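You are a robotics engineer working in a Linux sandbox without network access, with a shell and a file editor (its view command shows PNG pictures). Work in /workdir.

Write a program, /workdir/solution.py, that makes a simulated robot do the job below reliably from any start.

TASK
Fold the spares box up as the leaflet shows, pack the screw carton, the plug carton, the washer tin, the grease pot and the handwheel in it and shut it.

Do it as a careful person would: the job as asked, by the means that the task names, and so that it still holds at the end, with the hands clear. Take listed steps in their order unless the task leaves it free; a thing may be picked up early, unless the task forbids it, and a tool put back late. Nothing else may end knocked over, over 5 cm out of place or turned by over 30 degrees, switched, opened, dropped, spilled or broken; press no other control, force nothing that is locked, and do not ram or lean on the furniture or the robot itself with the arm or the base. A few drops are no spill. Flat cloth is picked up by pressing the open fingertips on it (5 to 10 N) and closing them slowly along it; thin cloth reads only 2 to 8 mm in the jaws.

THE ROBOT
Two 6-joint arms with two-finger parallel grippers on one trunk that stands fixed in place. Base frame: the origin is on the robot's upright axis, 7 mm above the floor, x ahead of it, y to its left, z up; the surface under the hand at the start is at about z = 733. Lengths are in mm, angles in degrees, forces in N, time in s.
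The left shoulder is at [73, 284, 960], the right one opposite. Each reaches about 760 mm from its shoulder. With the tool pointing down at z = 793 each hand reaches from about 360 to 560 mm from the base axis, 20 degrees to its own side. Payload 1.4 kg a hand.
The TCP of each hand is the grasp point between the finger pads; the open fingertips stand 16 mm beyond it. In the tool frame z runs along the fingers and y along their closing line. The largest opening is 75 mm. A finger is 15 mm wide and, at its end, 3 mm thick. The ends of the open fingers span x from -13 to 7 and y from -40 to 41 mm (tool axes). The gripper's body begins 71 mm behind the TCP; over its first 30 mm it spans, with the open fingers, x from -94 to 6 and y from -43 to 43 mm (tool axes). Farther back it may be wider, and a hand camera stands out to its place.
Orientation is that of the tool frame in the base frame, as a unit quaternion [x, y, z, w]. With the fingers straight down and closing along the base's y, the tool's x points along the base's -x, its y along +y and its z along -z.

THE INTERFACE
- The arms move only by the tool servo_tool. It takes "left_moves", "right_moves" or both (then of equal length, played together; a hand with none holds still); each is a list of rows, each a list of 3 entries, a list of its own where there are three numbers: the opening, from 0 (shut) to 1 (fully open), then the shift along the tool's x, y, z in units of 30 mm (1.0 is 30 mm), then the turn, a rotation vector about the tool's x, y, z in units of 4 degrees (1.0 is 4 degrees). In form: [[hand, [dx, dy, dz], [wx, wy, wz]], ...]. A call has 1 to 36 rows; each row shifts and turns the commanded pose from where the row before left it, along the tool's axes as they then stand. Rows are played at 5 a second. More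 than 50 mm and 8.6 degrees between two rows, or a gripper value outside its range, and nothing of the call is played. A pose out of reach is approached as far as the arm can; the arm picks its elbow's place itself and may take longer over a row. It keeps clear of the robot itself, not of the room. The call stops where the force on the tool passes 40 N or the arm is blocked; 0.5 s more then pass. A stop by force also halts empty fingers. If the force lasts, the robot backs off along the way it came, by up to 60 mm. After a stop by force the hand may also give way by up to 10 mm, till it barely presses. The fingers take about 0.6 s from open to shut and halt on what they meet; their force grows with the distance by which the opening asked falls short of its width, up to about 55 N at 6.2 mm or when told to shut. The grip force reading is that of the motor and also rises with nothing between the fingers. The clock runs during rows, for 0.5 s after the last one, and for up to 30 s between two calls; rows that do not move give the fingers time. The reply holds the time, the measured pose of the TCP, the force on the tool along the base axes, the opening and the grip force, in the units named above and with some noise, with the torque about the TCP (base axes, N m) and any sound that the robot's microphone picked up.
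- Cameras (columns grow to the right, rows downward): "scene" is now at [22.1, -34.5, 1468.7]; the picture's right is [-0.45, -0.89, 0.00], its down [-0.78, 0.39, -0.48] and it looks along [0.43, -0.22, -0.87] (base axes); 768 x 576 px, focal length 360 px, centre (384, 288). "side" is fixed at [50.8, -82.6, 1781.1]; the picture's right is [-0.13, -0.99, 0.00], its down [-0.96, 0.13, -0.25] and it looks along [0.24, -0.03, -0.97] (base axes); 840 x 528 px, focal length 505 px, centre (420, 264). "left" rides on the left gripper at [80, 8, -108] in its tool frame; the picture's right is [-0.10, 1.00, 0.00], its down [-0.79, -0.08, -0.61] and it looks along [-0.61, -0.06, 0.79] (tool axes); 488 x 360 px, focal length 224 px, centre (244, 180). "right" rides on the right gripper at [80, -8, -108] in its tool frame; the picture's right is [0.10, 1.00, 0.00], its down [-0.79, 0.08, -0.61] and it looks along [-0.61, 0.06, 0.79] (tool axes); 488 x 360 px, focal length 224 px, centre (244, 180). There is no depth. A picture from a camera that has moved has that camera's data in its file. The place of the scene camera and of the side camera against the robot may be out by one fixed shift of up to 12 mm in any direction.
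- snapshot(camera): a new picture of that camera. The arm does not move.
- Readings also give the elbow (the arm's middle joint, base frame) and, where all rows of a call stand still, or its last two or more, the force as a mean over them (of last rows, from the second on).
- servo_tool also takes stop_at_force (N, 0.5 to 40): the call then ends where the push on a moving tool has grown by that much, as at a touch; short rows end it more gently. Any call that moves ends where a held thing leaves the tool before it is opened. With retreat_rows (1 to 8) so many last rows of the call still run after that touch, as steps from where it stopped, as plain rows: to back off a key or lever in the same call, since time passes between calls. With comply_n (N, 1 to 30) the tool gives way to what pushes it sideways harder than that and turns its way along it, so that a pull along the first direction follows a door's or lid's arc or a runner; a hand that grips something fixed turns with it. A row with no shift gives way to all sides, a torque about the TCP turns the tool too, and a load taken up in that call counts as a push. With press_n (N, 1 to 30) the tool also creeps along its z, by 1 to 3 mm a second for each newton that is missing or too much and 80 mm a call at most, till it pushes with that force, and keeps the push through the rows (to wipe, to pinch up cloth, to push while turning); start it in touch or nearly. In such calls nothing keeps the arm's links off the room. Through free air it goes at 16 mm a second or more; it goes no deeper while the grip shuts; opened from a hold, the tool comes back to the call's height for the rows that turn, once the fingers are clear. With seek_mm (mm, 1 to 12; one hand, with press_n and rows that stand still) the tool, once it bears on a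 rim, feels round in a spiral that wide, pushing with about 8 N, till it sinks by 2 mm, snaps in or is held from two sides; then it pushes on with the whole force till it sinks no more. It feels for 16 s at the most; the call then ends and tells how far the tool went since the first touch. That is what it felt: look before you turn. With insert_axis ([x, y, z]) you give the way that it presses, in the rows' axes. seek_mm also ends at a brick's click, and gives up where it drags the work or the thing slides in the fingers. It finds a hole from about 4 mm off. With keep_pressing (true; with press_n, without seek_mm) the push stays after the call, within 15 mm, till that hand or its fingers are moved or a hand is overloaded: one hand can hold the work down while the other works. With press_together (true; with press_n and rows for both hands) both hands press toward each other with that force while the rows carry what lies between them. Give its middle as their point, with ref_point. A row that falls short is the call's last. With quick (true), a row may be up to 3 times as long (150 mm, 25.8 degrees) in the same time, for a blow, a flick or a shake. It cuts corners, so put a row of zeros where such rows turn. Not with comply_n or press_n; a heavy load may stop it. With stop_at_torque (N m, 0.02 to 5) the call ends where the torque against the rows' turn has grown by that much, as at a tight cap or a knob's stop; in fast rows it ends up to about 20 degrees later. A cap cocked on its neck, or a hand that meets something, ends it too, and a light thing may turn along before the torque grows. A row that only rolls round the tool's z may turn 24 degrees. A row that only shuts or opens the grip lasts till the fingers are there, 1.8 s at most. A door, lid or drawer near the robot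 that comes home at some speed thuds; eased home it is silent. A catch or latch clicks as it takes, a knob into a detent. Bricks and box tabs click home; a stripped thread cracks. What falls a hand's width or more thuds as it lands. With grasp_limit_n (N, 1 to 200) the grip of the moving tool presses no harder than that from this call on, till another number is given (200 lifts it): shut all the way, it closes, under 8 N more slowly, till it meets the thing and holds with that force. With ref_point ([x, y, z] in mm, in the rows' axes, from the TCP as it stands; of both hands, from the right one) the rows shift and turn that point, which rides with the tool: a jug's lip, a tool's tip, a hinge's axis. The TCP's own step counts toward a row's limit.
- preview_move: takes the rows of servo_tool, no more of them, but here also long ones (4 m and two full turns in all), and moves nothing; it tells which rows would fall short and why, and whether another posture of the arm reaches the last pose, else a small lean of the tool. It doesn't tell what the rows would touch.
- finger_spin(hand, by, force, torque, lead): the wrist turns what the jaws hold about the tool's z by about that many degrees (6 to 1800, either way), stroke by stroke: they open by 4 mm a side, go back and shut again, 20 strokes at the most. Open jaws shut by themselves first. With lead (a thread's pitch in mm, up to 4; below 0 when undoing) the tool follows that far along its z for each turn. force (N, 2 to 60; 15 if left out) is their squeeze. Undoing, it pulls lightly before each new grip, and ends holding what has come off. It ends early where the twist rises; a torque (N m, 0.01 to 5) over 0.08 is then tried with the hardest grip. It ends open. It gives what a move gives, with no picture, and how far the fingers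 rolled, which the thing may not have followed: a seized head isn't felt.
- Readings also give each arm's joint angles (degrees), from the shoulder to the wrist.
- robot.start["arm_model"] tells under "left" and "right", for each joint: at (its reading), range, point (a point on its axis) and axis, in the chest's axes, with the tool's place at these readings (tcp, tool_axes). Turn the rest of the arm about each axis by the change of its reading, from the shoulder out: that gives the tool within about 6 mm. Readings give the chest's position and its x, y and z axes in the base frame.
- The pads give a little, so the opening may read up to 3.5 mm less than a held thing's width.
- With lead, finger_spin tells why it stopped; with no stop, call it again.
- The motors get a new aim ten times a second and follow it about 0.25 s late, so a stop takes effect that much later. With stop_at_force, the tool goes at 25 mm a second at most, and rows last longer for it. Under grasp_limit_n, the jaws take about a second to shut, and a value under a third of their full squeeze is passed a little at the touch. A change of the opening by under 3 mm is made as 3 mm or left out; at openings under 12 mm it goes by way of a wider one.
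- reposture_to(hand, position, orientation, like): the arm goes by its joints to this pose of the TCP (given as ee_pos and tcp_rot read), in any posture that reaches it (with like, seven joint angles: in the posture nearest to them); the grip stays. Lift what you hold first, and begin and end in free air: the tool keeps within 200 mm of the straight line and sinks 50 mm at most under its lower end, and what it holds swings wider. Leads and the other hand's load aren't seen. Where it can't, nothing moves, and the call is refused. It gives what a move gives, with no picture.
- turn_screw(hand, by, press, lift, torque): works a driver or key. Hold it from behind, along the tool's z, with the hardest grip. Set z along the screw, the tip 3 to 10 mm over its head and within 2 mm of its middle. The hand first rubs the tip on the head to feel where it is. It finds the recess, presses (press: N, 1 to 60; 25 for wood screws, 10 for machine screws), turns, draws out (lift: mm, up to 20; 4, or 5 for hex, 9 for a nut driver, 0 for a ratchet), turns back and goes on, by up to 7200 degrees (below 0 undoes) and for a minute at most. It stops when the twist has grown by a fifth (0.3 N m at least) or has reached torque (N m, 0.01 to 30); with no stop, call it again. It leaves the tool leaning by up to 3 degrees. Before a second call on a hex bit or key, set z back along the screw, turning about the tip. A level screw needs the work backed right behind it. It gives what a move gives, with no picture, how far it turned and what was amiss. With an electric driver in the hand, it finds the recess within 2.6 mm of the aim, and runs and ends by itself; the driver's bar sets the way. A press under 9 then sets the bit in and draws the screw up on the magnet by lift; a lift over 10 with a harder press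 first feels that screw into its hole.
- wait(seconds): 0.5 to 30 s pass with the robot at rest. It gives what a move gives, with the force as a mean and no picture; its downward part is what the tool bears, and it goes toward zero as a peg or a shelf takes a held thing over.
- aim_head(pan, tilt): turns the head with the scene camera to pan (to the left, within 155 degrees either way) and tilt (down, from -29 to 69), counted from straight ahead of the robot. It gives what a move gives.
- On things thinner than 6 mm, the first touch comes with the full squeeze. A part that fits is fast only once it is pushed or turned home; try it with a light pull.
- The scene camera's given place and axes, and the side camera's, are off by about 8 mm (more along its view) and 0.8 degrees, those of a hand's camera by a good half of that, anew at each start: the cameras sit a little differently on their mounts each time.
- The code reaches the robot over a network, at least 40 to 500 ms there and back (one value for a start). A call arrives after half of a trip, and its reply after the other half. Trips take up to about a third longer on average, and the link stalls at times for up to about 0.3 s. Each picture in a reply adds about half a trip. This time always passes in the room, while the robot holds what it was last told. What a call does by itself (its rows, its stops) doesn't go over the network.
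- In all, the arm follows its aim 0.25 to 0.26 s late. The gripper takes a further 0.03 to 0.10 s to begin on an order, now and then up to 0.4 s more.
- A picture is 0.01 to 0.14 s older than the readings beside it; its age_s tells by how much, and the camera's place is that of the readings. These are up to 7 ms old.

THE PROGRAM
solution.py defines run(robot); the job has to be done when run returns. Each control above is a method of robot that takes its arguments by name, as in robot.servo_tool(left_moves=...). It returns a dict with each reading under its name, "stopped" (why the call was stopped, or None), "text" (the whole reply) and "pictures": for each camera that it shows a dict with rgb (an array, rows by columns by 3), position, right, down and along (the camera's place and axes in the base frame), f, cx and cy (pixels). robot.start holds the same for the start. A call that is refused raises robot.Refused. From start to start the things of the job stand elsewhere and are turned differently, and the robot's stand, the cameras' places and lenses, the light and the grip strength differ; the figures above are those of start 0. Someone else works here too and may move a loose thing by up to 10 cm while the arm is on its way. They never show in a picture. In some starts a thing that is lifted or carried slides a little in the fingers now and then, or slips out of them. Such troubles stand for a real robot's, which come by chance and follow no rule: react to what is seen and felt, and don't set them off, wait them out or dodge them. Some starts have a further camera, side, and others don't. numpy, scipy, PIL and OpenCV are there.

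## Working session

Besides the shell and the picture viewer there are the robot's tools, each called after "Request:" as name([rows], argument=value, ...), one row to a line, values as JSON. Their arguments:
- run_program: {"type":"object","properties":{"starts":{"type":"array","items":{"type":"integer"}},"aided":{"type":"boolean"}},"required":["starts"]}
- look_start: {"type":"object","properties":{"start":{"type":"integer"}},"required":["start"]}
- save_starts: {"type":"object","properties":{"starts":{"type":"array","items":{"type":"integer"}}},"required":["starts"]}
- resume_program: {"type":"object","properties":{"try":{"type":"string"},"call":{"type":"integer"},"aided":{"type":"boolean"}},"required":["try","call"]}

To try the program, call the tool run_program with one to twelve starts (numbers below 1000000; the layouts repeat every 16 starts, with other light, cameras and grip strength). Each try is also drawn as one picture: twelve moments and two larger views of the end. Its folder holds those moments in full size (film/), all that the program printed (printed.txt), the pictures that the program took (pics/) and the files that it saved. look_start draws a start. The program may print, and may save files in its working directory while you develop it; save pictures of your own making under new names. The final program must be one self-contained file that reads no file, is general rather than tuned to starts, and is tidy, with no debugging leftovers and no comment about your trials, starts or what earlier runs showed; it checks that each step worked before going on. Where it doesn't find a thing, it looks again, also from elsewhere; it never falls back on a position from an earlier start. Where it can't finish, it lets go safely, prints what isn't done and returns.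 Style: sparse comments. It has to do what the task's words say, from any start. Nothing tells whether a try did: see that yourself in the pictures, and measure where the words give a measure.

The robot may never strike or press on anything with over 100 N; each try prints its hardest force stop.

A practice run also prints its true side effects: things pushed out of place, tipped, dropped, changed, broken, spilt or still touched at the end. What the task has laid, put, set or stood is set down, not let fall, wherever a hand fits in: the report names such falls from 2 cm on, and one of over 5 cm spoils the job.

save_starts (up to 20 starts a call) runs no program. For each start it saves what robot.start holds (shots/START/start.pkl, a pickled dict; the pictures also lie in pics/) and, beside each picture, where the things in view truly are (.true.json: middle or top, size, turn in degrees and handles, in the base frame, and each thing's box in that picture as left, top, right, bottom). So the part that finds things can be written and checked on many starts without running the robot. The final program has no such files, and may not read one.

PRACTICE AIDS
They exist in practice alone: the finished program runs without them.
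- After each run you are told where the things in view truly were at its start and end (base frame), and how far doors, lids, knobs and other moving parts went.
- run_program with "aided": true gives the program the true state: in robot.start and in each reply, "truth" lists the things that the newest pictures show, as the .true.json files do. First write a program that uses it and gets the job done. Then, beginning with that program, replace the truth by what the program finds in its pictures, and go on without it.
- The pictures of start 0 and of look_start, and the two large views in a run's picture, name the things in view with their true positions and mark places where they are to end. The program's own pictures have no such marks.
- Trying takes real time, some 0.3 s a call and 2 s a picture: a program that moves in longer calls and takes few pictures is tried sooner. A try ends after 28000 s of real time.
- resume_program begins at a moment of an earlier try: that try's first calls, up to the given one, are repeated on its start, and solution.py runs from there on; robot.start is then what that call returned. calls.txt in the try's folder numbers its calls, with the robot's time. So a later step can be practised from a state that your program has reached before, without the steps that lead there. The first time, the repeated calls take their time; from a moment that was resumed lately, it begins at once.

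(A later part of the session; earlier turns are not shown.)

```bash
cd /workdir/src; cat e_plan.py f_fold.py
```

```text
# ---------------------------------------------------------------- setting the box where the hands can work on it

ALL_CARD = ("bench", *PANELS)


class Hinge:
    """A crease, and steps for an open hand that reaches across it. A positive roll turns it the way the card folds.

    The way is the hand's place along the crease, which way round it is and how it leans along the crease."""

    def __init__(self, box, name, way=(0, 1, 0)):
        self.origin, self.axes = box.crease(name)
        self.along, self.flip, self.pitch = way

    def out(self, angle):
        return self.axes @ rot(Y, -angle)[:, 0]

    def point(self, angle, radius):
        return self.origin + self.axes[:, 1] * self.along + self.out(angle) * radius - self.out(angle + 90) * CARD / 2

    def polar(self, p):
        x, _, z = (p - self.origin) @ self.axes
        radius = np.hypot(x, z)
        return wrap(np.degrees(np.arctan2(z, x) + CARD / 2 / radius) - 90) + 90, radius

    def step(self, p, roll, width, finger=1, depth=0.0, **more):
        """The pad of the outer (1) or the inner (-1) finger at p, so far from its end."""
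        R = self.axes @ rot(Y, -roll) @ rot(X, self.pitch) @ leaning(90 * self.flip)
        up = R.T @ self.out(roll + 90)
        across = finger * np.sign(R[:, 1] @ self.axes[:, 0]) * width / 2
        return Step(p, R, width, TIP + (-5 * np.clip(10 * up[0], -1, 1), across, 0) + depth * up, **more)


def each_way(steps, alongs, pitches=range(-30, 31, 10)):
    """Options for both hands, from a function that gives the key steps for a way of reaching across a crease."""
    ways = {way: steps(way) for way in product(alongs, (1, -1), pitches)}
    return [Option(hand, own, abs(way[0]) / 40 + (way[2] / 11) ** 2, way) for way, own in ways.items() for hand in HANDS]


def lowest(R):
    """The point of the shut fingertips that touches a level surface first."""
    return TIP - np.clip(10 * R[2], -1, 1) * (5, 2, 0)


def pinch(box, name, way, angle=None):
    """The fingers shut on a standing panel."""
    hinge, angle = Hinge(box, name, way), angle or box.angles[name]
    return hinge.step(hinge.point(angle, 22) + hinge.out(angle + 90) * CARD / 2, angle - 90, 0, speed=35)


def presses(box, spots, force, against=0 * Z):
    """The ways to hold the card down with shut fingers, and what they may touch."""
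    options, attitudes = [], [(0, 0), *product(range(0, 360, 45), (17, 34))]
    for yaw, (toward, lean) in product(range(0, 360, 45), attitudes):
        R = leaning(yaw, toward, lean)
        for spot in spots:
            down = Step(box.at(*spot, CARD), R, 0, lowest(R), speed=30)
            steps = [down.shifted(-70 * R[:, 2]), down, down.but(push=against - force * Z), down.but(push=-force * Z)]
            options += [Option(hand, steps, lean / 8) for hand in HANDS]
    return options, ["bench"] + [name for name in PANELS if box.pose(name)[1][2, 2] > 0.98]


def clamps(box, ys, force=7):
    """The ways to hold the box by one of its standing sides."""
    def steps(name, way):
        shut = pinch(box, name, way)
        return [shut.shifted(55 * Z, width=30), shut.but(width=30, hold=3), shut, shut.but(hold=6), shut.but(push=-force * Z)]

    return [option for name, s in zip(SIDES, (1, -1)) if box.angles[name] > 70
            for option in each_way(partial(steps, name), [s * y for y in ys], range(-30, 31, 15))], ALL_CARD


def drags(box):
    """The ways to set the open fingertips on the base."""
    options = []
    for x, y, yaw, pitch in product((-40, 20), (-40, 40), range(0, 360, 30), (-20, 0, 20)):
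        down = Step(box.at(x, y, CARD), box.axes @ leaning(yaw) @ rot(Y, pitch), OPEN, TIP - 5 * np.sign(pitch) * X, speed=30)
        options += [Option(hand, [down.shifted(70 * Z), down, down, down.but(push=-9 * Z)], abs(pitch) / 5) for hand in HANDS]
    return options, ("bench", "base")


def approach(rig, hand, steps):
    if not rig.hold:
        rig.make_way(hand, steps)
    rig.travel(hand, steps[0])
    if rig.eyes.track([hand]) > 9:
        raise Failed("the box has moved")


@contextmanager
def holding(rig, hold):
    approach(rig, hold.hand, hold.steps)
    rig.move(hold.hand, [hold.steps[1], *hold.steps[3:]], 30)
    rig.hold = hold
    yield
    rig.hold = None
    rig.move(hold.hand, hold.steps[1::-1])


@contextmanager
def working(rig, ways, sweeps=()):
    """Gets one hand to hold the box and the other to where its work begins; gives that hand and its way."""
    work, hold = arrange(rig, ways, sweeps)
    with holding(rig, hold):
        approach(rig, work.hand, work.steps)
        yield work.hand, work.way
        rig.make_way(hold.hand, hold.steps)


def between(box, goal, share):
    return box.moved(box.centre + share * (goal.centre - box.centre), box.yaw + share * (goal.yaw - box.yaw))


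def haul(rig, goal):
    """The best grip for sliding the box toward a goal, and how far that gets it. Only a grip on a side can turn it."""
    box, shifted = rig.box, goal.moved(goal.centre, rig.box.yaw)
    grips = [(*clamps(box, (-50, 0, 50), 0), goal)]
    if not rig.packed and box.distance(shifted) > 12:
        grips.append((*drags(box), shifted))
    for share, (options, touching, end) in product((1, 0.75, 0.5, 0.3), grips):
        merits = dict.fromkeys(options, 0)
        for part in (0, 0.5, 1):
            merits = {option: merits[option] + option.merit for option in rig.rate(merits, touching, between(box, end, part * share))}
        if merits:
            return max(merits, key=merits.get), between(box, end, share)
    return None, box


def slide(rig, goal):
    for _ in range(5):
        box, (grip, stop) = rig.box, haul(rig, goal)
        if not grip:
            return
        turn, held = stop.axes @ box.axes.T, grip.steps[-1]
        *off, there = (step.but(p=stop.centre + turn @ (step.p - box.centre), R=turn @ step.R) for step in (*grip.steps[:2], held))
        push = held.push + (0.5 - 0.45 * held.push[2]) * unit(there.p - held.p)
        steps = [*grip.steps, held.but(push=push), there.but(push=push, hold=1), there, *off[::-1]]
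        approach(rig, grip.hand, steps)
        rig.move(grip.hand, steps[1:], 25)
        rig.box = stop
        rig.park(grip.hand)
        rig.eyes.track(shift=15, turn=8)
        log('slid', grip.hand[0], round(rig.box.distance(stop)), round(rig.box.distance(goal)))
        if rig.box.distance(goal) < 14:
            return


def clearance(box, poses, things):
    """How far the box stays from these things in each pose, given as x, y, z and yaw."""
    points = (rim(box)[0][::3] - box.centre) @ box.axes
    return block_gaps(poses[:, None, :3] + points @ rot(Z, -poses[:, 3]), 0, things).min(1)


def roomy(rig, poses, sweeps, gap):
    """The poses in which the box can go through these sets of angles."""
    for angles in sweeps:
        poses = poses[clearance(rig.box.folded(angles), poses, rig.walls + TRUNK) > gap]
    return poses


def places(rig, sweeps):
    """The poses on the bench to which the box can be slid in a straight line, and how many spares are in the way."""
    box, here = rig.box, np.r_[rig.box.centre, rig.box.yaw]
    turns, pitch = (range(-50, 51, 10), 20) if max(map(box.angles.get, SIDES)) > 70 else ([0], 10)
    goals = np.array([(x, y, here[2], here[3] + turn) for x, y, turn in product(range(240, 600, pitch), range(-340, 220, pitch), turns)])
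    goals = goals[(rig.inland(goals[:, :3]) > 80) & (rig.inland(goals[:, :3] + 110 * rot(Z, goals[:, 3])[..., 1]) > 25)]
    goals = roomy(rig, goals, [{}, *sweeps], 12)
    least, shares = min(clearance(box, here[None], rig.walls + TRUNK)[0] - 1, 10), np.linspace(0.1, 1, 10)
    for share in shares:
        goals = goals[clearance(box, here + share * (goals - here), rig.walls + TRUNK) > least]
    blocked = np.zeros(len(goals))
    for spare in rig.spares.values():
        blocked += leeway(box, here + shares[:, None, None] * (goals - here), spare.foot).min(0) < spare.radius + 8
    return goals, blocked


def leeway(box, poses, points):
    """How far points of the bench are from the box in these poses."""
    local = np.einsum("...i,...ij", points - poses[..., :3], rot(Z, poses[..., 3]))
    return block_gaps(local, 0, box.moved(0 * Z, 0).blocks())


def best_place(rig, goals, blocked, worth):
    """Tries the goals, each time the one that may be the best for all that is known."""
    points, bounds, found = goals * (1, 1, 0, 2.5), np.zeros(len(goals)), [(-np.inf, 0)]
    fares = np.linalg.norm(points - np.r_[rig.box.centre[:2], 0, 2.5 * rig.box.yaw], axis=1) / 30 + 24 * blocked ** 0.7
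    while len(found) <= min(len(goals), np.interp(max(found)[0], (-90, -45, -25), (150, 40, 10))):
        k = np.argmax(bounds - fares)
        found.append((worth(rig.box.moved(goals[k, :3], goals[k, 3])) - fares[k], k))
        bounds = np.minimum(bounds, found[-1][0] + fares[k] + 1.5 * np.linalg.norm(points - points[k], axis=1))
        bounds[k] = -np.inf
    value, k = max(found)
    return (rig.box.moved(goals[k, :3], goals[k, 3]), value) if len(goals) and value + fares[k] > -100 else (None, -np.inf)


def best_ways(rig, box, works, holds=None):
    """The best options for working and for holding, were the box to lie like this one, and their merit."""
    def rated(options, touching=ALL_CARD, angles=()):
        return rig.rate(options, touching, box.folded(dict(angles)))

    works = rated(*works)
    if not works:
        return None, None, -150
    work, hold, value = rig.pair(works, rated(*holds)) if holds else (works[0], None, 2 * works[0].merit)
    return work, hold, max(value, works[0].merit - 100)


def arrange(rig, ways, sweeps=()):
    """Slides the box, if need be, to where one of the ways can be carried out with room to spare, and returns the best."""
    enough = -45
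    for _ in range(4):
        box, options = rig.box, ways(rig.box)
        free = len(roomy(rig, np.array([[*box.centre, box.yaw]]), sweeps, 2))
        work, hold, value = best_ways(rig, box, *options) if free else (None, None, -np.inf)
        if value < enough:
            rig.eyes.count_spares()
            goal, promise = best_place(rig, *places(rig, sweeps), lambda there: best_ways(rig, there, *options)[2])
            log_place(value, goal, promise)
        if work and (value >= enough or value > promise - 5):
            log_plan(rig, work, hold, value)
            return work, hold
        if not goal:
            break
        clear_way(rig, goal)
        slide(rig, goal)
        enough = min(enough, promise - 15)
    raise Failed("the hands cannot get at the box")


# ---------------------------------------------------------------- folding

FINGER_END = np.array([(x, y, 0) for x in (6, -7) for y in (2.7, 0)])
FINGER_TAPER = np.array([(x, y, -1) for x in (0.01, -0.66) for y in (0.19, 0)])
FRONT_SPOTS = list(product((-55, -25, 0, 25, 55), (0, 50)))
ON_CORNER = (-30, -20, -9, 9, 20, 30)
LOCKED = {"front wall": 90, "wall top": 80, "inner wall": 100}

# The panels that are turned up from the bench: their span, the force that this takes, the angle to rest at,
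# and where to work on them and to hold the card down.
UPTURNS = {
    "right side": (49, 6.5, 90, (-50, 0, 50), list(product((-60, 0), (-50, 0, 50)))),
    "left side": (49, 6.5, 90, (-50, 0, 50), list(product((60, 0), (-50, 0, 50)))),
    "right lid wing": (41.5, 7.1, 94, (47, 15, -20), list(product((-50, 0), (208, 243, 275)))),
    "left lid wing": (41.5, 7.1, 94, (-47, -15, 20), list(product((50, 0), (208, 243, 275)))),
    "lid flap": (42, 7.9, 68, (-55, -25, 0, 25, 55), list(product((-55, -25, 0, 25, 55), (245, 280)))),
}


def sprung(angle):
    """Where a crease comes to rest that has been bent this far."""
    return max(0.63 * (angle - 14), 0)


def bend(rig, hand, hinge, steps, most, inward=0.0, back=False):
    """Takes a finger round a crease, pushing harder while it lags, and perhaps back. Returns how far the card was bent."""
    arm, more, peak, done = rig.arms[hand], np.zeros(3), 0.0, []
    for step in steps:
        axes = hinge.axes @ rot(Y, -hinge.polar(step.p)[0])
        for _ in range(5):
            done.append(step.but(push=step.push + axes @ (more - X * inward * max(more[2], 0))))
            rig.move(hand, done[-1:])
            off = (step.p - arm.reached(done[-1])) @ axes
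            if abs(off[0]) > 19 or off[2] < -20:
                log('slip', round(peak), off)
                raise Failed("the finger slipped off the card")
            peak = max(peak, hinge.polar(arm.reached(done[-1]))[0])
            log_step(rig, hand, done[-1], off @ rig.box.axes.T)
            off[0] -= np.clip(off[0], 0, 10 * inward)
            more = np.clip(more + (0.07, 0.1 * bool(inward), 0.25) * off, (-1.5, -3, -most), (2.5, 3, most))
            if off[2] < (2 if step is steps[-1] else 5):
                break
    log(f'peak{peak:.0f},{more[2]:.0f}N')
    steps = [step for step in done[::-1] if back and hinge.polar(step.p)[0] > sprung(peak)]
    rig.move(hand, [step.but(push=share * step.push, speed=60, hold=0) for step, share in zip(steps, np.linspace(0.6, 0, len(steps)))])
    return peak


def lift_steps(hinge, span, force, end, roll=-8):
    """The outer finger slides along the bench, its lowest corner first, and takes a panel's edge up by friction.

    A first small lift leaves the edge just high enough for that corner to get under it."""
    def edge(angle, lean=0.0, lift=0.0, speed=5 + span / 5, **more):
        step = hinge.step(hinge.point(angle, span), roll, 55, push=lift * Z - lean * hinge.out(0), speed=speed, **more)
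        return step.but(R=rot(Z, -np.sign(hinge.pitch) * np.interp(angle, (25, 50), (11, 0))) @ step.R)

    beside, full = edge(0, speed=30).shifted(9 * hinge.out(0)), 1.5 * force + 3
    touch = [beside, beside.but(push=-5 * Z, hold=1), edge(0, full, -3, 30, hold=2)]
    steps = [beside.shifted(60 * Z), *touch, edge(7, full, 3, hold=1), edge(3, full / 2), *touch]
    for angle in np.arange(6, end + 1, 6):
        steps.append(edge(angle, full * np.interp(angle, (24, 38), (1, 0.45)), force * np.interp(angle, (0, 14, 24, 38), (0, 0.55, 0.35, 0.1))))
    return steps


def sweep_steps(hinge, span, force, start, end):
    """The outer finger comes down beside a raised panel and takes it on round its crease."""
    depth = min(span * np.sin(np.radians(start)), 15.0)
    edge = hinge.step(hinge.point(start, span), -8, 55, depth=depth, speed=30)
    beside = edge.shifted(9 * hinge.out(0))
    steps = [beside.shifted((depth + 25) * Z), beside, edge, edge.but(push=-force / 2 * np.cos(np.radians(start)) * hinge.out(0))]
    for angle in np.linspace(start, end, 2 + int((end - start) / 13))[1:]:
        roll, width = np.interp(angle, (start, start + 60), (-8, 4)), np.interp(angle, (40, 90), (55, 32))
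        push = hinge.out(angle + 90) - max(np.cos(np.radians(angle)), 0.2) * hinge.out(angle)
        push *= force * (angle + 16 - max(start, sprung(angle))) / 95
        if angle < 90 + roll:
            steps.append(hinge.step(hinge.point(angle, span), roll, width, depth=depth, push=push, speed=35))
        else:
            steps.append(hinge.step(hinge.point(angle, span - depth), roll, width, push=push * span / (span - depth), speed=35))
    return steps


def upturn_ways(name, box):
    span, force, goal, alongs, spots = UPTURNS[name]

    def key_steps(way):
        hinge = Hinge(box, name, way)
        *sweep, last = sweep_steps(hinge, span, force, 25, 14 + goal / 0.63)[:2:-3][::-1]
        lift = lift_steps(hinge, span, force, 24)
        return [*lift[:4], lift[-1], *sweep, last.but(push=2 * last.push)]

    return [each_way(key_steps, alongs, ON_CORNER)], presses(box, spots, 19, 1.2 * force * Hinge(box, name).out(0))


def turn_up(rig, name):
    """Lifts a panel off the bench, and bends it so far over that it springs back to its angle."""
    span, force, goal = UPTURNS[name][:3]
    beyond = 14 + goal / 0.63
    with working(rig, partial(upturn_ways, name), [{name: 60}, {name: 90}]) as (hand, way):
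        for _ in range(5):
            hinge, start = Hinge(rig.box, name, way), rig.box.angles[name]
            steps, first = (sweep_steps(hinge, span, force, start, beyond), 4) if start >= 12 else (lift_steps(hinge, span, force, 48), 10)
            rig.move(hand, steps[:first])
            rest = max(start, sprung(bend(rig, hand, hinge, steps[first:], force * (2.2 if start >= 12 else 0.6), back=True)))
            beside = hinge.step(hinge.point(rest, span) + 12 * hinge.out(0), -8, 55)
            rig.move(hand, [beside, beside.shifted(40 * Z)])
            rig.box = rig.box.folded({name: rest})
            if rest > 12:
                rig.eyes.gauge(shapes(name))
            short = goal - rig.box.angles[name]
            if short < 2.5 or start >= 12 and beyond > 174:
                break
            beyond = min(beyond + short * (start >= 12), 176)


def ear_steps(box, name, way, count=15, end=160):
    """The inner finger takes an ear round while the outer one stays behind the side, which it sets upright in the end."""
    side, (roll, flip, pitch) = PANELS[name][0], way
    hinge, wall, start = Hinge(box.folded({side: 88}), name), Hinge(box, side, (0, flip, pitch)), box.angles[name]
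    inward, steps = -wall.out(0), []
    for angle in np.linspace(start, end, count):
        R, onward = wall.step(hinge.origin, np.interp(angle, (40, 120), (roll, 0)), 0).R, hinge.out(angle + 90)
        mirror, depth = np.array([1, np.sign(R[:, 1] @ inward), 1]), np.interp(angle, (-30, 0, 40, 110), (24, 36, 35, 20))
        corners = (FINGER_END + np.multiply.outer((0, depth / -R[2, 2]), FINGER_TAPER)).reshape(-1, 3) * mirror @ R.T * (1, 1, 0)
        ahead = corners @ onward
        jut = np.average(corners, 0, np.exp(ahead / 3))
        jut += onward * (ahead.max() - jut @ onward)
        p = hinge.point(angle, np.interp(angle, (20, 160), (49, 36))) + (22 - depth) * Z
        width = max((p - jut - hinge.origin) @ inward + np.interp(angle, (100, end), (12, 2)), 13)
        steps.append(Step(p, R, width, TIP + mirror * Y * width / 2 + jut @ R, onward * np.interp(angle, (start, 100, end), (0, 1, 0)), 40))
    beside = steps[0].shifted(-hinge.out(start + 90) * (10 + 0.8 * max(87 - box.angles[side], 0)))
    upright = wall.step(hinge.origin - 20 * hinge.out(0) + 5 * Z, 0, 72, push=3 * inward, speed=30, hold=2)
    clear = upright.shifted(-8 * inward, push=0 * Z, hold=0)
    return [beside.shifted(55 * Z), beside, *steps, upright, clear, clear.shifted(45 * Z)]


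def turn_in(rig, name):
    def ways(box):
        options = each_way(lambda way: ear_steps(box, name, way, 4), (-15, -5))
        for option in options:
            overhang = (FINGER_TAPER @ option.steps[2].R.T @ Hinge(box, name).out(180)).max()
            option.cost += 5 + option.way[0] / 3 + 20 * max(overhang, 0)
        return (options, (name, PANELS[name][0])), presses(box, list(product((-55, 55), (-165, -55, 55, 116))), 16)

    with working(rig, ways) as (hand, way):
        steps = ear_steps(rig.box, name, way)
        rig.move(hand, steps[:3], 20)
        peak = bend(rig, hand, Hinge(rig.box.folded({PANELS[name][0]: 88}), name), steps[3:-3], 4, 0.7)
        rig.move(hand, steps[-3:])
        rig.box = rig.box.folded({name: sprung(peak), PANELS[name][0]: 90})


def set_upright(rig, name, angle=90):
    """Friction in a well bent crease keeps a panel at the angle to which the fingers turn it."""
    def steps(way):
        a, b = pinch(rig.box, name, way), pinch(rig.box, name, way, angle)
        return [a.shifted(60 * Z, width=32), a.but(width=32), a.but(hold=5), b.but(push=-2 * Z, hold=2), b.but(width=32, hold=3),
                b.shifted(-60 * b.R[:, 2], width=32)]

    work, _ = arrange(rig, lambda box: [(each_way(steps, (-50, 0, 50)), [name])])
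    approach(rig, work.hand, work.steps)
    rig.move(work.hand, steps(work.way), 15)
    rig.box = rig.box.folded({name: 90})


def raise_front(rig, name):
    """Bends the front wall up by its far edge, and its upper half over the ears."""
    def strokes(way):
        hinge, top = Hinge(rig.box, "front wall", way), Hinge(rig.box.folded({"front wall": 93}), name, way)
        start = rig.box.angles["front wall"]
        steps = lift_steps(hinge, 100.5, 2.6, 60, -20) if start < 7 else sweep_steps(hinge, 100.5, 2.8, start, max(start, 60))
        steps += [hinge.step(hinge.point(angle, radius), -20, 55, push=4 * hinge.out(angle + 90), speed=35)
                  for angle, radius in ((68, 92), (76, 84), (84, 82), (92, 82), (99, 82))]
        return hinge, steps, top, [hinge.step(top.point(angle, 32), -15, 55, push=7 * top.out(angle + 90), speed=35) for angle in (20, 35, 50, 65)]

    def key_steps(way):
        _, steps, _, over = strokes(way)
        return steps[:4] + steps[-6::5] + over[-1:]

    with working(rig, lambda box: ([each_way(key_steps, (-20, 0, 20), ON_CORNER)], presses(box, FRONT_SPOTS, 19))) as (hand, way):
        hinge, steps, top, over = strokes(way)
        first = 9 if rig.box.angles["front wall"] < 7 else 4
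        rig.move(hand, steps[:first])
        bend(rig, hand, hinge, steps[first:], 4)
        bend(rig, hand, top, over, 6)
        rig.move(hand, [steps[k].but(push=0 * Z) for k in (-1, -5)] + [steps[-6].shifted(25 * hinge.out(0), push=0 * Z)])
        rig.box = rig.box.folded({"front wall": 52, name: 29})


def roll_step(box, way, wall, top):
    """The inner finger on the inner wall; towards the end the outer one backs the front wall."""
    first = min(top * 0.9, 96)
    hinge, inner = Hinge(box, "front wall", way), Hinge(box.folded({"front wall": wall, "wall top": first}), "inner wall", way)
    if wall + top < 100:
        p = inner.point(top - first, 44.6) - 19 * Z + 6.3 * hinge.out(0)
    else:
        p = inner.point(top - first, np.interp(top, (90, 120, 160), (27, 31, 37))) + np.interp(wall + top, (170, 190), (2.7, 0)) * hinge.out(0)
    width = min(55, (hinge.origin - p) @ hinge.out(0) + np.interp(top, (115, 135, 160), (16, 5, 8))) if top > 95 else 55
    push = np.interp(wall + top, (120, 180, 230, 250), (0, 5, 5, 3)) * -Z - 2 * hinge.out(0)
    return hinge.step(p, np.interp(top, (40, 90, 120, 160), (0, -8, -8, 14)), width, -1, push=push, speed=35)


def lock_front(rig, name):
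    """Rolls the inner wall down over the ears and pinches it till its tabs click home."""
    def steps(way):
        wall, top = rig.box.angles["front wall"], rig.box.angles["wall top"] + rig.box.angles[name]
        path = [*np.linspace((wall, top), (90, top + 15), 4), *((90, angle) for angle in np.arange(160, top + 20, -13)[::-1])]
        rolling = [roll_step(rig.box, way, *angles) for angles in path]
        beside = rolling[0].shifted(-12 * rig.box.axes[:, 1], push=0 * Z)
        return [beside.shifted(40 * Z), beside, *rolling]

    def ways(box):
        options = each_way(lambda way: steps(way)[:2] + [roll_step(box, way, 90, top) for top in (90, 160)], (-20, 0, 20), range(-20, 21, 10))
        return (options, ALL_CARD, LOCKED), presses(box, FRONT_SPOTS, 19, -5 * box.axes[:, 1])

    arrange(rig, ways)
    for side in SIDES:
        set_upright(rig, side)
    with working(rig, ways) as (hand, way):
        hinge, rolling, rig.heard = Hinge(rig.box, "front wall", way), steps(way), ""
        rig.move(hand, rolling[:2], 15)
        if abs(rig.guide(hand, rolling[2:], 6)[2]) > 14:
            raise Failed("the inner wall does not go down")
        for roll, height in ((18, 12), (24, 9), (14, 9), (20, 14)):
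            shut = hinge.step(hinge.point(90, height) - 7 * hinge.out(0), roll, 0, push=-5 * Z, hold=6)
            free = shut.shifted(10 * Z, width=40, push=0 * Z, hold=4)
            for grip in (55, 25, 10, 4):
                rig.move(hand, [shut], grip)
                log(rig.arms[hand].opening)
            rig.move(hand, [free])
            if "click" in rig.heard:
                break
        rig.move(hand, [free.shifted(70 * Z, width=50, hold=0)])
        rig.box = rig.box.folded({**LOCKED, **dict.fromkeys(EARS[:2], 90)})


def shapes(name):
    """The sets of angles that a panel, and those that fold with it, may have."""
    if name in LOCKED:
        return [LOCKED] + [dict(zip(LOCKED, (wall, 0.9 * top, 0.1 * top))) for wall, top in product(range(0, 71, 5), range(0, 130, 9))]
    if name in SIDES:
        ears = borne_by([name]) - {name}
        return [{**dict.fromkeys(ears, ear), name: angle} for angle in range(0, 104, 3) for ear in range(0, -50 if angle > 78 else -1, -8)]
    if name == "back wall":
        pairs = sorted(product(range(88, 0, -5), range(94, -2, -5)), key=sum, reverse=True)
        return [{"back wall": wall, "lid": lid} for wall, lid in pairs if abs(lid - wall) < 40]
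    return [{name: angle} for angle in range(-56 * ("ear" in name), 112, 2)]


def fold(rig, action, least, *names):
    """Works on creases until they are seen to rest at this angle or more, taken together."""
    def angle():
        return sum(map(rig.box.angles.get, names))

    trouble = "it springs back"
    for _ in range(7):
        before = angle()
        log_start(rig, names[0])
        try:
            action(rig, names[0])
        except Failed as failure:
            log('FAILED', failure)
            trouble = failure
            rig.mishaps.append({hand: arm.aim for hand, arm in rig.arms.items()})
            rig.let_go()
        rig.eyes.inspect(shapes(names[0]))
        log_end(rig, *names)
        if angle() >= min(least, before + 10):
            rig.mishaps.clear()
        if angle() >= least:
            return
    raise Failed(f"the {names[-1]} could not be folded: {trouble}")


def fold_sides(rig):
    for name in sorted(SIDES, key=lambda name: -best_ways(rig, rig.box, *upturn_ways(name, rig.box))[2]):
        fold(rig, turn_up, 84, name)
```

```bash
cd /workdir/src; cat g_pack.py x_practice.py; cd ..; cat dev/lq.sh; sh dev/lq.sh 112 9 11 | cut -c1-200 | head -120
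```

```text
# ---------------------------------------------------------------- packing

SLOTS = {"screw carton": (-44, -28), "plug carton": (46, -28), "washer tin": (-53, 40), "grease pot": (2, 56), "handwheel": (53, 34)}


def grasps(rig, name, pitches, skews, rolls=(0,), shifts=(0,)):
    """The ways to set the open fingers round a spare, each with the yaw and the width that it then has in them."""
    spare, options = rig.spares[name], []
    ways = product(range(0, 360, 15), (0,), (0,)) if spare.round else product(range(0, 360, 90), skews, shifts)
    for (side, skew, shift), pitch, roll in product(ways, pitches, rolls):
        length, width = np.roll(spare.size[:2], side // 90)
        width, height = spare.hub or (width, 0)
        R, steep = rot(Z, spare.yaw + side + skew) @ rot(X, roll) @ DOWN @ rot(Y, -pitch), max(pitch - 31, 0)
        fits = min(width + abs(skew) * 0.6, np.hypot(length, width)) < 68 and width * abs(R[2, 1]) < 9
        if fits and abs(shift) <= max(length / 2 - 10 - abs(skew) * width / 100, 0):
            p = spare.foot + shift * heading(spare.yaw + side) + max(height + abs(R[2, 1]) * width / 2, 3 * (pitch - 52)) * Z
            down = Step(p, R, min(1.35 * width + 11 + abs(skew) / 2, OPEN), lowest(R), speed=45)
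            over = down.but(p=p + 60 * Z - R[:, 2] * (16 + steep * np.array([6, 6, 1])), R=R @ rot(Y, steep))
            cost = (pitch / 18) ** 2 + (roll / 5) ** 2 + (abs(skew) + abs(shift)) / 2 + width / 3
            options += [Option(hand, [over, down], cost, (spare.yaw + skew, width)) for hand in HANDS]
    return rig.rate(options, ("bench", "walls", "base", name))


def transfers(rig, name, goals):
    """The ways to lift a spare to one of these places, the best first."""
    spare, options = rig.spares[name], []
    for grasp, goal, turn in product(grasps(rig, name, (-12, 0, 12, 22, 31), (-12, 0, 12))[:60], goals, range(90, 450, 30 if spare.round or len(goals) > 1 else 180)):
        (over, down), (yaw, width) = grasp.steps, grasp.way
        there = down.shifted(goal - spare.foot, R=rot(Z, rig.box.yaw + turn - yaw) @ down.R, width=width + 14)
        options.append(Option(grasp.hand, [over, there.shifted(72 * Z), there], -grasp.merit, down))
    return [option for option in rig.rate(options, ("bench", "base", name)) if option.merit > -60]


def stretch(p):
    return np.hypot(p[..., 0] - 60, np.abs(p[..., 1]) - 300)


def draws(rig, name):
    """The ways to slide a spare nearer to the robot and away from what is round it, the best first."""
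    spare = rig.spares[name]
    things = rig.walls + rig.box.blocks(["base"]) + [other.block() for other in rig.spares.values() if other is not spare]
    goals = np.array([spare.foot + far * heading(way) for far in (40, 80, 120) for way in range(0, 360, 15)])
    gaps = block_gaps(np.linspace(spare.foot, goals, 9) + 10 * Z, spare.size[0] / 2, things)
    clear = (gaps.min(0) >= np.minimum(gaps[0], 12)) & (rig.inland(goals) > 70)
    costs = np.maximum(stretch(goals), 450) / 4 - block_gaps(goals, 90, rig.walls) / 4 - np.minimum(gaps[-1], 40) / 2
    options, pinches = [], grasps(rig, name, (0, 20, 32, 41, 47, 52, 56), range(-48, 49, 12), (-22, -11, 0, 11, 22), (-16, -8, 0, 8, 16))
    for grasp, k in product(pinches[:30], np.flatnonzero(clear)):
        over, down = grasp.steps
        there = down.but(p=down.p + goals[k] - spare.foot)
        options.append(Option(grasp.hand, [over, there.but(p=there.p + 60 * Z), there], costs[k] - grasp.merit, down))
    return rig.rate(options, ("bench", "walls", "base", name))


def shift(rig, name, plan, lifted):
    """Returns whether the spare stayed in the fingers all the way."""
    arm, spare, (over, above, there), down = rig.arms[plan.hand], rig.spares[name], plan.steps, plan.way
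    rig.move(arm.name, [down])
    down = down.but(push=np.clip(0.15 * (down.p - arm.reached(down)), -2, 2) - 2 * Z)
    rig.move(arm.name, [down, down.but(width=0, hold=7)], 30 if spare.hub else 14)
    log_grasp(rig, arm, down)
    try:
        for step in [over, above.but(speed=110)] * lifted + [there.but(push=-1.5 * Z * lifted, hold=1)]:
            if arm.opening > 10:
                rig.move(arm.name, [step.but(width=0)])
    except Failed:
        rig.move(arm.name, [step.but(width=0) for step in [above, over, down] * lifted])
        raise
    held, (p, R) = arm.opening > 10, arm.pose(arm.aim, down.at)
    rig.move(arm.name, [there.but(p=p, R=R, hold=4), there.but(p=p + max(above.p[2] - p[2], 0) * Z, R=R)])
    spare.foot = spare.foot + held * (there.p - down.p)
    return held


def deliver(rig, name, goals):
    """Gets a spare to one of these places, sliding it nearer first if it can't be lifted from where it is."""
    eyes, spare, seen_by = rig.eyes, rig.spares[name], None
    for _ in range(24):
        lifts, before = transfers(rig, name, goals), spare.foot
        plan = max(lifts or draws(rig, name), key=lambda option: option.merit + 12 * (option.hand == seen_by), default=None)
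        if not plan:
            break
        rig.make_way(plan.hand, plan.steps)
        rig.travel(plan.hand, plan.steps[0])
        if not seen_by:
            if eyes.spot(name, eyes.glance(plan.hand), 260) and np.linalg.norm(spare.foot - before) < 25:
                seen_by = plan.hand
            else:
                log('unseen')
                eyes.search(name)
            log(f'look{plan.hand[0]}', round(np.linalg.norm(spare.foot - before)))
            continue
        eyes.confirm()
        seen_by, held = None, shift(rig, name, plan, bool(lifts))
        if not (held and eyes.spot(name, eyes.glance(plan.hand), 60)):
            log('unseen')
            eyes.search(name)
        log('held' if held else 'LOST', 'lift' if lifts else 'draw', np.linalg.norm(goals - spare.foot, axis=1).min().round())
        if held and np.linalg.norm(goals - spare.foot, axis=1).min() < 11:
            return
    raise Failed(f"the {name} could not be moved")


def clear_way(rig, goal):
    """Sets the spares aside that would be in the way of the box."""
    poses = np.linspace([*rig.box.centre, rig.box.yaw], [*goal.centre, goal.yaw], 11)[1:]
    spots = np.array([(x, y, goal.centre[2]) for x, y in product(range(250, 650, 15), range(-520, 150, 15))])
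    spots = spots[(rig.inland(spots) > 50) & (stretch(spots) < 570)]
    for name, spare in rig.spares.items():
        if leeway(rig.box, poses, spare.foot).min() < spare.radius + 8:
            others = [other.block() for other in rig.spares.values() if other is not spare]
            gaps = [leeway(rig.box, poses[:, None], spots).min(0) - spare.radius, block_gaps(spots, spare.radius, others), block_gaps(spots, 70, rig.walls)]
            log('aside', name)
            deliver(rig, name, spots[np.argsort(np.abs(stretch(spots) - 400) / 20 - np.min(gaps, 0))[:30:3]])


def stow(rig):
    """From now on the spares go where the box goes."""
    box = rig.box
    rig.packed = [((middle - box.centre) @ box.axes, box.axes.T @ axes, half) for middle, axes, half in map(Spare.block, rig.spares.values())]
    rig.spares.clear()


def pack_all(rig):
    def ways(box):
        turns = [box.axes @ leaning(yaw) @ rot(Y, -pitch) for yaw, pitch in product((0, 90, 180, 270), (0, 15))]
        return [([Option(hand, [Step(box.at(*slot, 40), R, 0) for slot in SLOTS.values()]) for R in turns], ALL_CARD)]

    hand = HANDS[int(sum(spare.foot[1] for spare in rig.spares.values()) < 0)]
    log_start(rig, 'pack')
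    arrange(rig, ways)
    for _ in range(10):
        outside = [name for name, spare in rig.spares.items() if not rig.box.holds(spare.foot)]
        if not outside:
            return stow(rig)
        name = min(outside, key=lambda name: stretch(rig.spares[name].foot))
        log('|', name)
        try:
            deliver(rig, name, [rig.box.at(*SLOTS[name], CARD)])
        except Failed as failure:
            log('FAILED', failure)
            rig.let_go()
            rig.eyes.track()
            rig.eyes.search(name)
    raise Failed("not packed: " + ", ".join(outside))

np.set_printoptions(precision=1, suppress=True, linewidth=200)
import pickle, os, time, traceback
WATCH, DATA, T0 = (), [], time.time()


class Spy:
    """Passes calls on, keeps the truth and the numbers of the calls."""
    def __init__(s, robot): s.robot, s.start, s.Refused, s.n, s.T, s.fresh, s.last = robot, robot.start, robot.Refused, 0, {}, {}, None
    def __getattr__(s, name):
        def call(**k):
            s.n += 1; s.last = r = getattr(s.robot, name)(**k)
            if name == 'snapshot':
                for t in r.get('truth', []): k = t['name'].replace('spares box ', ''); s.T[k] = t; s.fresh[k] = s.n
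                if 'leaflet' in s.T:
                    c = np.array(s.T['leaflet']['centre']); d = np.linalg.norm(c - s.__dict__.setdefault('leaf', c))
                    if d > 2: log(f'[{s.n} LEAFLET {d:.0f}]'); s.leaf = c
            if r.get('stopped'): log(f'[{s.n} STOP {r["stopped"][:70]}]')
            for line in r['text'].split('\n'):
                if 'heard' in line.lower(): log(f'[{s.n}{line[6:60]}]')
            return r
        return call


LOG = open('log.txt', 'w') if os.path.basename(os.getcwd()) not in ('src', 'dev') else open('/tmp/log.txt', 'w')
LOUD = False


def log(*a):
    print(*a, end=' ', file=LOG, flush=True)
    if LOUD: print(*a, end=' ')


def short(k): return ''.join(w[0] for w in k.split())


def save(rig, tag):
    eyes = rig.eyes
    S = dict(arms=rig.arms, box=rig.box, bench=rig.bench, walls=rig.walls, packed=rig.packed), {k: (s.foot, s.yaw) for k, s in rig.spares.items()}, dict(tracker=eyes.tracker, casts=eyes.casts, mounts=eyes.mounts)
    def flat(o):
        if isinstance(o, dict): return {k: flat(v) for k, v in o.items()}
        if isinstance(o, (Arm, Box, Tracker, Build)): return {'__c': type(o).__name__, **flat(vars(o))}
        return o
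    pickle.dump([flat(x) for x in S], open(f'{rig.robot.n}.pkl', 'wb')); log(f'<{tag}@{rig.robot.n}>')


def log_start(rig, name): log(f'\n{time.time() - T0:.0f}s'); save(rig, short(name))


def log_end(rig, *names):
    T, b = rig.robot.T, rig.box; t = T.get('spares box')
    if t: log('=>', (b.centre - t['centre'])[:2].round(), round(b.yaw - t['yaw']), ' '.join(f"{short(k)}{T[k]['now']:.0f}/{a:.0f}" for k, a in b.angles.items() if k in T and (k in names or abs(T[k]['now'] - a) > 3.5 and rig.robot.fresh[k] > rig.robot.n - 12)))


def log_gauge(eyes, names, views, scanned):
    rig = eyes.rig; T = rig.robot.T
    log('g', ','.join(f"{T[k]['now'] if k in T else np.nan:.0f}/{scanned.angles[k]:.0f}/{rig.box.angles[k]:.0f}" for k in names))
    pickle.dump((names, {k: t['now'] for k, t in T.items() if 'now' in t}, (rig.box.centre, rig.box.yaw, rig.box.angles), [(v.camera, v.picture, v.cast, vars(eyes.tracker.lens(v)), v.arms) for v in views]), open(f'g{rig.robot.n}.pkl', 'wb'))


def log_spot(eyes, name, view):
    rig = eyes.rig; T = rig.robot.T
    if name in T and 'spares box' in T and rig.robot.fresh[name] > rig.robot.n - 2:
        d = rig.spares[name].foot - eyes.tracker.lens(view).place; e = rig.spares[name].foot - T[name]['centre'] - (rig.box.centre - T['spares box']['centre'])
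        with open('spots.txt', 'a') as f: print(rig.robot.n, short(name), view.camera, *(e @ rot(Z, bearing(d)))[:2].round(), round(np.linalg.norm(d)), round(np.degrees(np.arcsin(-unit(d)[2]))), *T[name]['centre'][:2], file=f)


def log_grasp(rig, arm, down):
    if WATCH: log('grasp', round(np.degrees(np.arccos(-down.R[2, 2]))), down.p, ((arm.reached(down) - down.p) @ rot(Z, bearing(down.R[:, 2]))).round(), arm.opening); rig.robot.snapshot(camera=arm.name)


def log_place(value, goal, promise): log(f'place {value:.0f}->{promise:.0f}', goal and f'{goal.centre[0]:.0f},{goal.centre[1]:.0f},{goal.yaw:.0f}')


def log_plan(rig, work, hold, value):
    log(f'plan{value:.0f}', work.hand[0], work.way if isinstance(work.way, tuple) and len(work.way) == 3 else '', '%.0f,%.0f' % tuple(((hold.steps[1].p - rig.box.centre) @ rig.box.axes)[:2]) if hold else '')


def peek(rig, *names, cams=('left', 'right', 'scene')):
    n = rig.robot.n
    for c in cams:
        rig.robot.snapshot(camera=c)
        if names and all(rig.robot.fresh.get(k, 0) > n for k in names): break
    return [rig.robot.T[k]['now'] if rig.robot.fresh.get(k, 0) > n else None for k in names]


def log_step(rig, hand, step, off):
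    if WATCH: log('\n', peek(rig, *WATCH, cams=(hand, 'scene', OTHER[hand])), 'off', (off @ rig.box.axes).round(), 'P', (step.push @ rig.box.axes).round(), rig.robot.T['spares box']['centre'][:2])


def begin(robot, state=None):
    if 't' not in robot.start: robot.start = robot.wait(seconds=0.5)
    rig = Rig(Spy(robot)); eyes = rig.eyes
    if state:
        def un(o):
            if not isinstance(o, dict): return o
            d = {k: un(v) for k, v in o.items()}
            if '__c' not in d: return d
            c = globals()[d.pop('__c')]
            if c is Box: return Box(d['centre'], d['yaw'], d['angles'])
            x = c.__new__(c); vars(x).update(d); return x
        import base64, zlib
        a, s, e = map(un, pickle.loads(zlib.decompress(base64.b85decode(state)))); vars(rig).update(a); vars(eyes).update(e)
        rig.robot.n = FIRST_CALL
        for k, sp in spares().items():
            if k in s: sp.foot, sp.yaw = s[k]; rig.spares[k] = sp
        if not s and not rig.packed:
            for k, sp in spares().items(): sp.foot, sp.yaw = rig.box.at(*SLOTS[k], CARD), rig.box.yaw + 90; rig.spares[k] = sp
            stow(rig)
        if robot.start['t'] > 1:
            for h, a in rig.arms.items():
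                q = a.q; a.read(robot.start)
                if np.abs(a.q - q).max() > 1:
                    print('RESYNC', h, a.q - q); a.rebase(a.q); p, R = frames(h, a.q)[2:]
                    a.read(rig.robot.reposture_to(hand=h, position=list(p), orientation=list(Rot.from_matrix(R).as_quat())))
    return rig


def job(rig, a=0, b=None):
    # 0 sides, 1-4 ears, 5 raise, 6 lock, 7 pack, 8 flap, 9-10 wings, 11 hoist, 12 crease, 13 shut
    for k, (_, f, *args) in list(enumerate(JOB[1:]))[a:b]:
        log(f'#{k}'); f(rig, *args)
    log('\nEND'); save(rig, 'end')


def run(robot):
    rig = begin(robot, STATE)
    try:
        if not STATE: rig.eyes.survey()
        main(rig)
    except Exception as e:
        save(rig, 'err'); text = 'ERR', repr(e), [f'{f.name}:{f.lineno}' for f in traceback.extract_tb(e.__traceback__)][2:]
        log(*text); print(*text)
# usage: lq.sh RUN START FROMSTEP [width]
sed -n "/#$3 *\$/,\$p" /workdir/runs/$1_start$2/log.txt | tail -n +2 | sed -E 's/the finger slipped off the card//g; s/the arms were stopped: //g; s/the force on the tool passed its limit//g; s/  +/ /g; s/\(the readings are[^=]*one//; s/DRIFT (.)[a-z]* \[[^]]*\]/D\1/g; s/^[0-9]+s //; s/\. / /g; s/\.\]/]/g; s/row [0-9]+ \(row [0-9]+: the arm//; s/ mm and [0-9.]+ degrees\)//' | cut -c1-${4:-400}; echo
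<l@1024> plan-7 l (0, -1, 0) 0,118 g 13/13/13 => [-6 -2] 0 l13/13 lf73/55 llw92/96 rbe82/86 #12 
<bw@1061> place -108->-20 480,-120,16 slid r 5 5 plan-18 l (40, -1, -30) -0,10 g 0/26/25,20/16/14 g 19/6/3,20/48/44 => [-38 39] -13 bw19/3 l20/44 lf35/55 rbe82/87 #13 
<bw@1108> place -150->-inf None FAILED the hands cannot get at the box g 19/18/18,20/19/17 g 19/22/22,20/12/13 => [-7 1] 0 bw19/22 l20/13 lf35/55 rbe82/86 
<bw@1118> plan-10 r (30, -1, -20) -0,115 lag [-6 5 1] lag [-4 4 1] lag [-4 5 1] lag [-4 6 2] <near@1129> g 19/50/51,55/56/55 g 37/49/50,49/36/35 => [-7 -1] 0 bw37/50 l49/35 lf28/52 llw91/97 
<bw@1159> plan-13 r (30, -1, -20) -0,115 Dr lag [ 0 10 11] lag [ 2 12 12] lag [-3 26 23] FAILED the lid does not come down GLOST [0, 0, 0, 51, 0, 51, 0, 0, 0] g 53/92/89,57/18/16 g 53/62/61,57/48/48 =
<bw@1179> place -150->-18 520,-120,33 place -150->-18 520,-120,33 place -150->-18 520,-120,33 place -150->-18 520,-120,33 FAILED the hands cannot get at the box g 53/52/52,57/58/58 Dr g -0/51/52,73/28
<bw@1190> place -150->-14 460,-140,33 LOST 0 0.22 FAILED the box has moved GLOST [0, 0, 0, 0, 10, 0, 0, 0, 0] [0, 21, 0, 20, 20, 15, 19, 13] g 14/90/90,48/45/45 GLOST [14, 14, 19, 18, 21, 26, 19, 20, 
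<bw@1202> place -150->-inf None FAILED the hands cannot get at the box GLOST [15, 15, 14, 19, 16, 13, 17, 16, 15] [21, 17, 15, 22, 15, 21, 23, 14] g 14/92/92,48/45/45 GLOST [17, 17, 15, 19, 15, 18, 17
<bw@1208> place -150->-25 500,-200,3 LOST 0 0.0 FAILED the box has moved g 14/32/32,48/-3/-3 g 14/92/92,48/93/93 => [-336 -183] 78 wt81/84 iw98/102 bw14/92 l48/93 lf34/50 llw90/97 
END <end@1222> 
```

```bash
cd /workdir/runs/112_start9; ls | head -80 | tr '\n' ' '; ls pics | tail -60 | tr '\n' ' '; ls film; sed -n '1125,1160p' calls.txt | cut -c1-160; sed -n 68,100p /workdir/src/c_rig.py
```

```text
1024.pkl 1061.pkl 1108.pkl 1118.pkl 1129.pkl 1159.pkl 1179.pkl 1190.pkl 1202.pkl 1208.pkl 1222.pkl 603.pkl 710.pkl 752.pkl 790.pkl 844.pkl 922.pkl 963.pkl calls.txt film film.png g1011.pkl g1024.pkl g1061.pkl g1100.pkl g1108.pkl g1110.pkl g1118.pkl g1151.pkl g1159.pkl g1171.pkl g1179.pkl g1181.pkl g1190.pkl g1198.pkl g1202.pkl g1204.pkl g1208.pkl g1217.pkl g1222.pkl g752.pkl g790.pkl g816.pkl g831.pkl g844.pkl g874.pkl g894.pkl g909.pkl g922.pkl g963.pkl g991.pkl log.txt pics printed.txt solution.py spots.txt 872_left.json 872_left.png 874_right.json 874_right.png 885_scene.json 885_scene.png 887_left.json 887_left.png 889_right.json 889_right.png 894_scene.json 894_scene.png 897_left.json 897_left.png 901_right.json 901_right.png 905_scene.json 905_scene.png 907_right.json 907_right.png 911_scene.json 911_scene.png 913_left.json 913_left.png 928_scene.json 928_scene.png 930_left.json 930_left.png 932_right.json 932_right.png 948_scene.json 948_scene.png 950_left.json 950_left.png 952_right.json 952_right.png 963_scene.json 963_scene.png 965_left.json 965_left.png 967_right.json 967_right.png 972_scene.json 972_scene.png 975_left.json 975_left.png 979_right.json 979_right.png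 983_scene.json 983_scene.png 985_right.json 985_right.png 990_scene.json 990_scene.png 993_scene.json 993_scene.png 995_left.json 995_left.png 999_scene.json 999_scene.png 00_1391s.png
01_1515s.png
02_1720s.png
03_1886s.png
04_2032s.png
05_2211s.png
06_2364s.png
07_2546s.png
08_2653s.png
09_2769s.png
10_2927s.png
11_3031s.png
1125 2665.4 s servo_tool
1126 2667.2 s servo_tool
1127 2668.9 s servo_tool
1128 2673.1 s servo_tool
1129 2677.1 s servo_tool
1130 2679.5 s servo_tool
1131 2681.3 s servo_tool
1132 2682.8 s servo_tool
1133 2684.7 s servo_tool
1134 2685.8 s servo_tool
1135 2687.1 s servo_tool
1136 2688.7 s servo_tool
1137 2689.8 s servo_tool
1138 2690.9 s servo_tool
1139 2692.9 s servo_tool
1140 2694.1 s servo_tool
1141 2695.4 s servo_tool
1142 2697.4 s servo_tool
1143 2698.5 s servo_tool
1144 2699.7 s servo_tool
1145 2701.0 s servo_tool
1146 2704.9 s servo_tool
1147 2710.1 s servo_tool
1148 2714.6 s servo_tool
1149 2717.7 s servo_tool
1150 2719.1 s wait
1151 2719.6 s snapshot
1152 2724.6 s servo_tool
1153 2726.1 s wait
1154 2726.5 s snapshot
1155 2730.5 s servo_tool
1156 2735.9 s servo_tool
1157 2737.4 s wait
1158 2737.9 s snapshot
1159 2743.6 s servo_tool
1160 2749.9 s servo_tool
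        self.build, self.doubt = Build(name, np.zeros(20)), 30.0
        self.read(reply)
        self.width, self.astray = self.opening, False
        self.rebase(self.q)

    def read(self, reply):
        self.q = ik(self.name, np.array(reply[self.name + "_ee_pos"]), Rot.from_quat(reply[self.name + "_tcp_rot"]).as_matrix())
        self.opening = reply[self.name + "_opening"]
        self.force = np.array(reply.get(self.name + "_mean force", reply[self.name + "_ft_force"]))

    def rebase(self, told):
        self.aim, self.told = self.q, told
        self.push, self.lead = np.zeros(3), np.zeros(6)

    def posture(self):
        return self.q - BACKLASH * self.lead / LAG

    def pose(self, q=None, at=0 * Z):
        p, R = self.build.pose(self.posture() if q is None else q)
        return p + R @ at, R

    def reached(self, step):
        """Where a step's point truly is: under a push the hand also bends in a way that isn't read."""
        p, R = self.pose(at=step.at)
        return p - R @ (FLEX * (step.push @ R))

    def joints(self, p, R):
        return self.build.joints(p, R)

    def postures(self, steps):
        return np.reshape([self.joints(step.p - step.R @ step.at, step.R) for step in steps], (-1, 6))

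    def strain(self, q, at, push):
```

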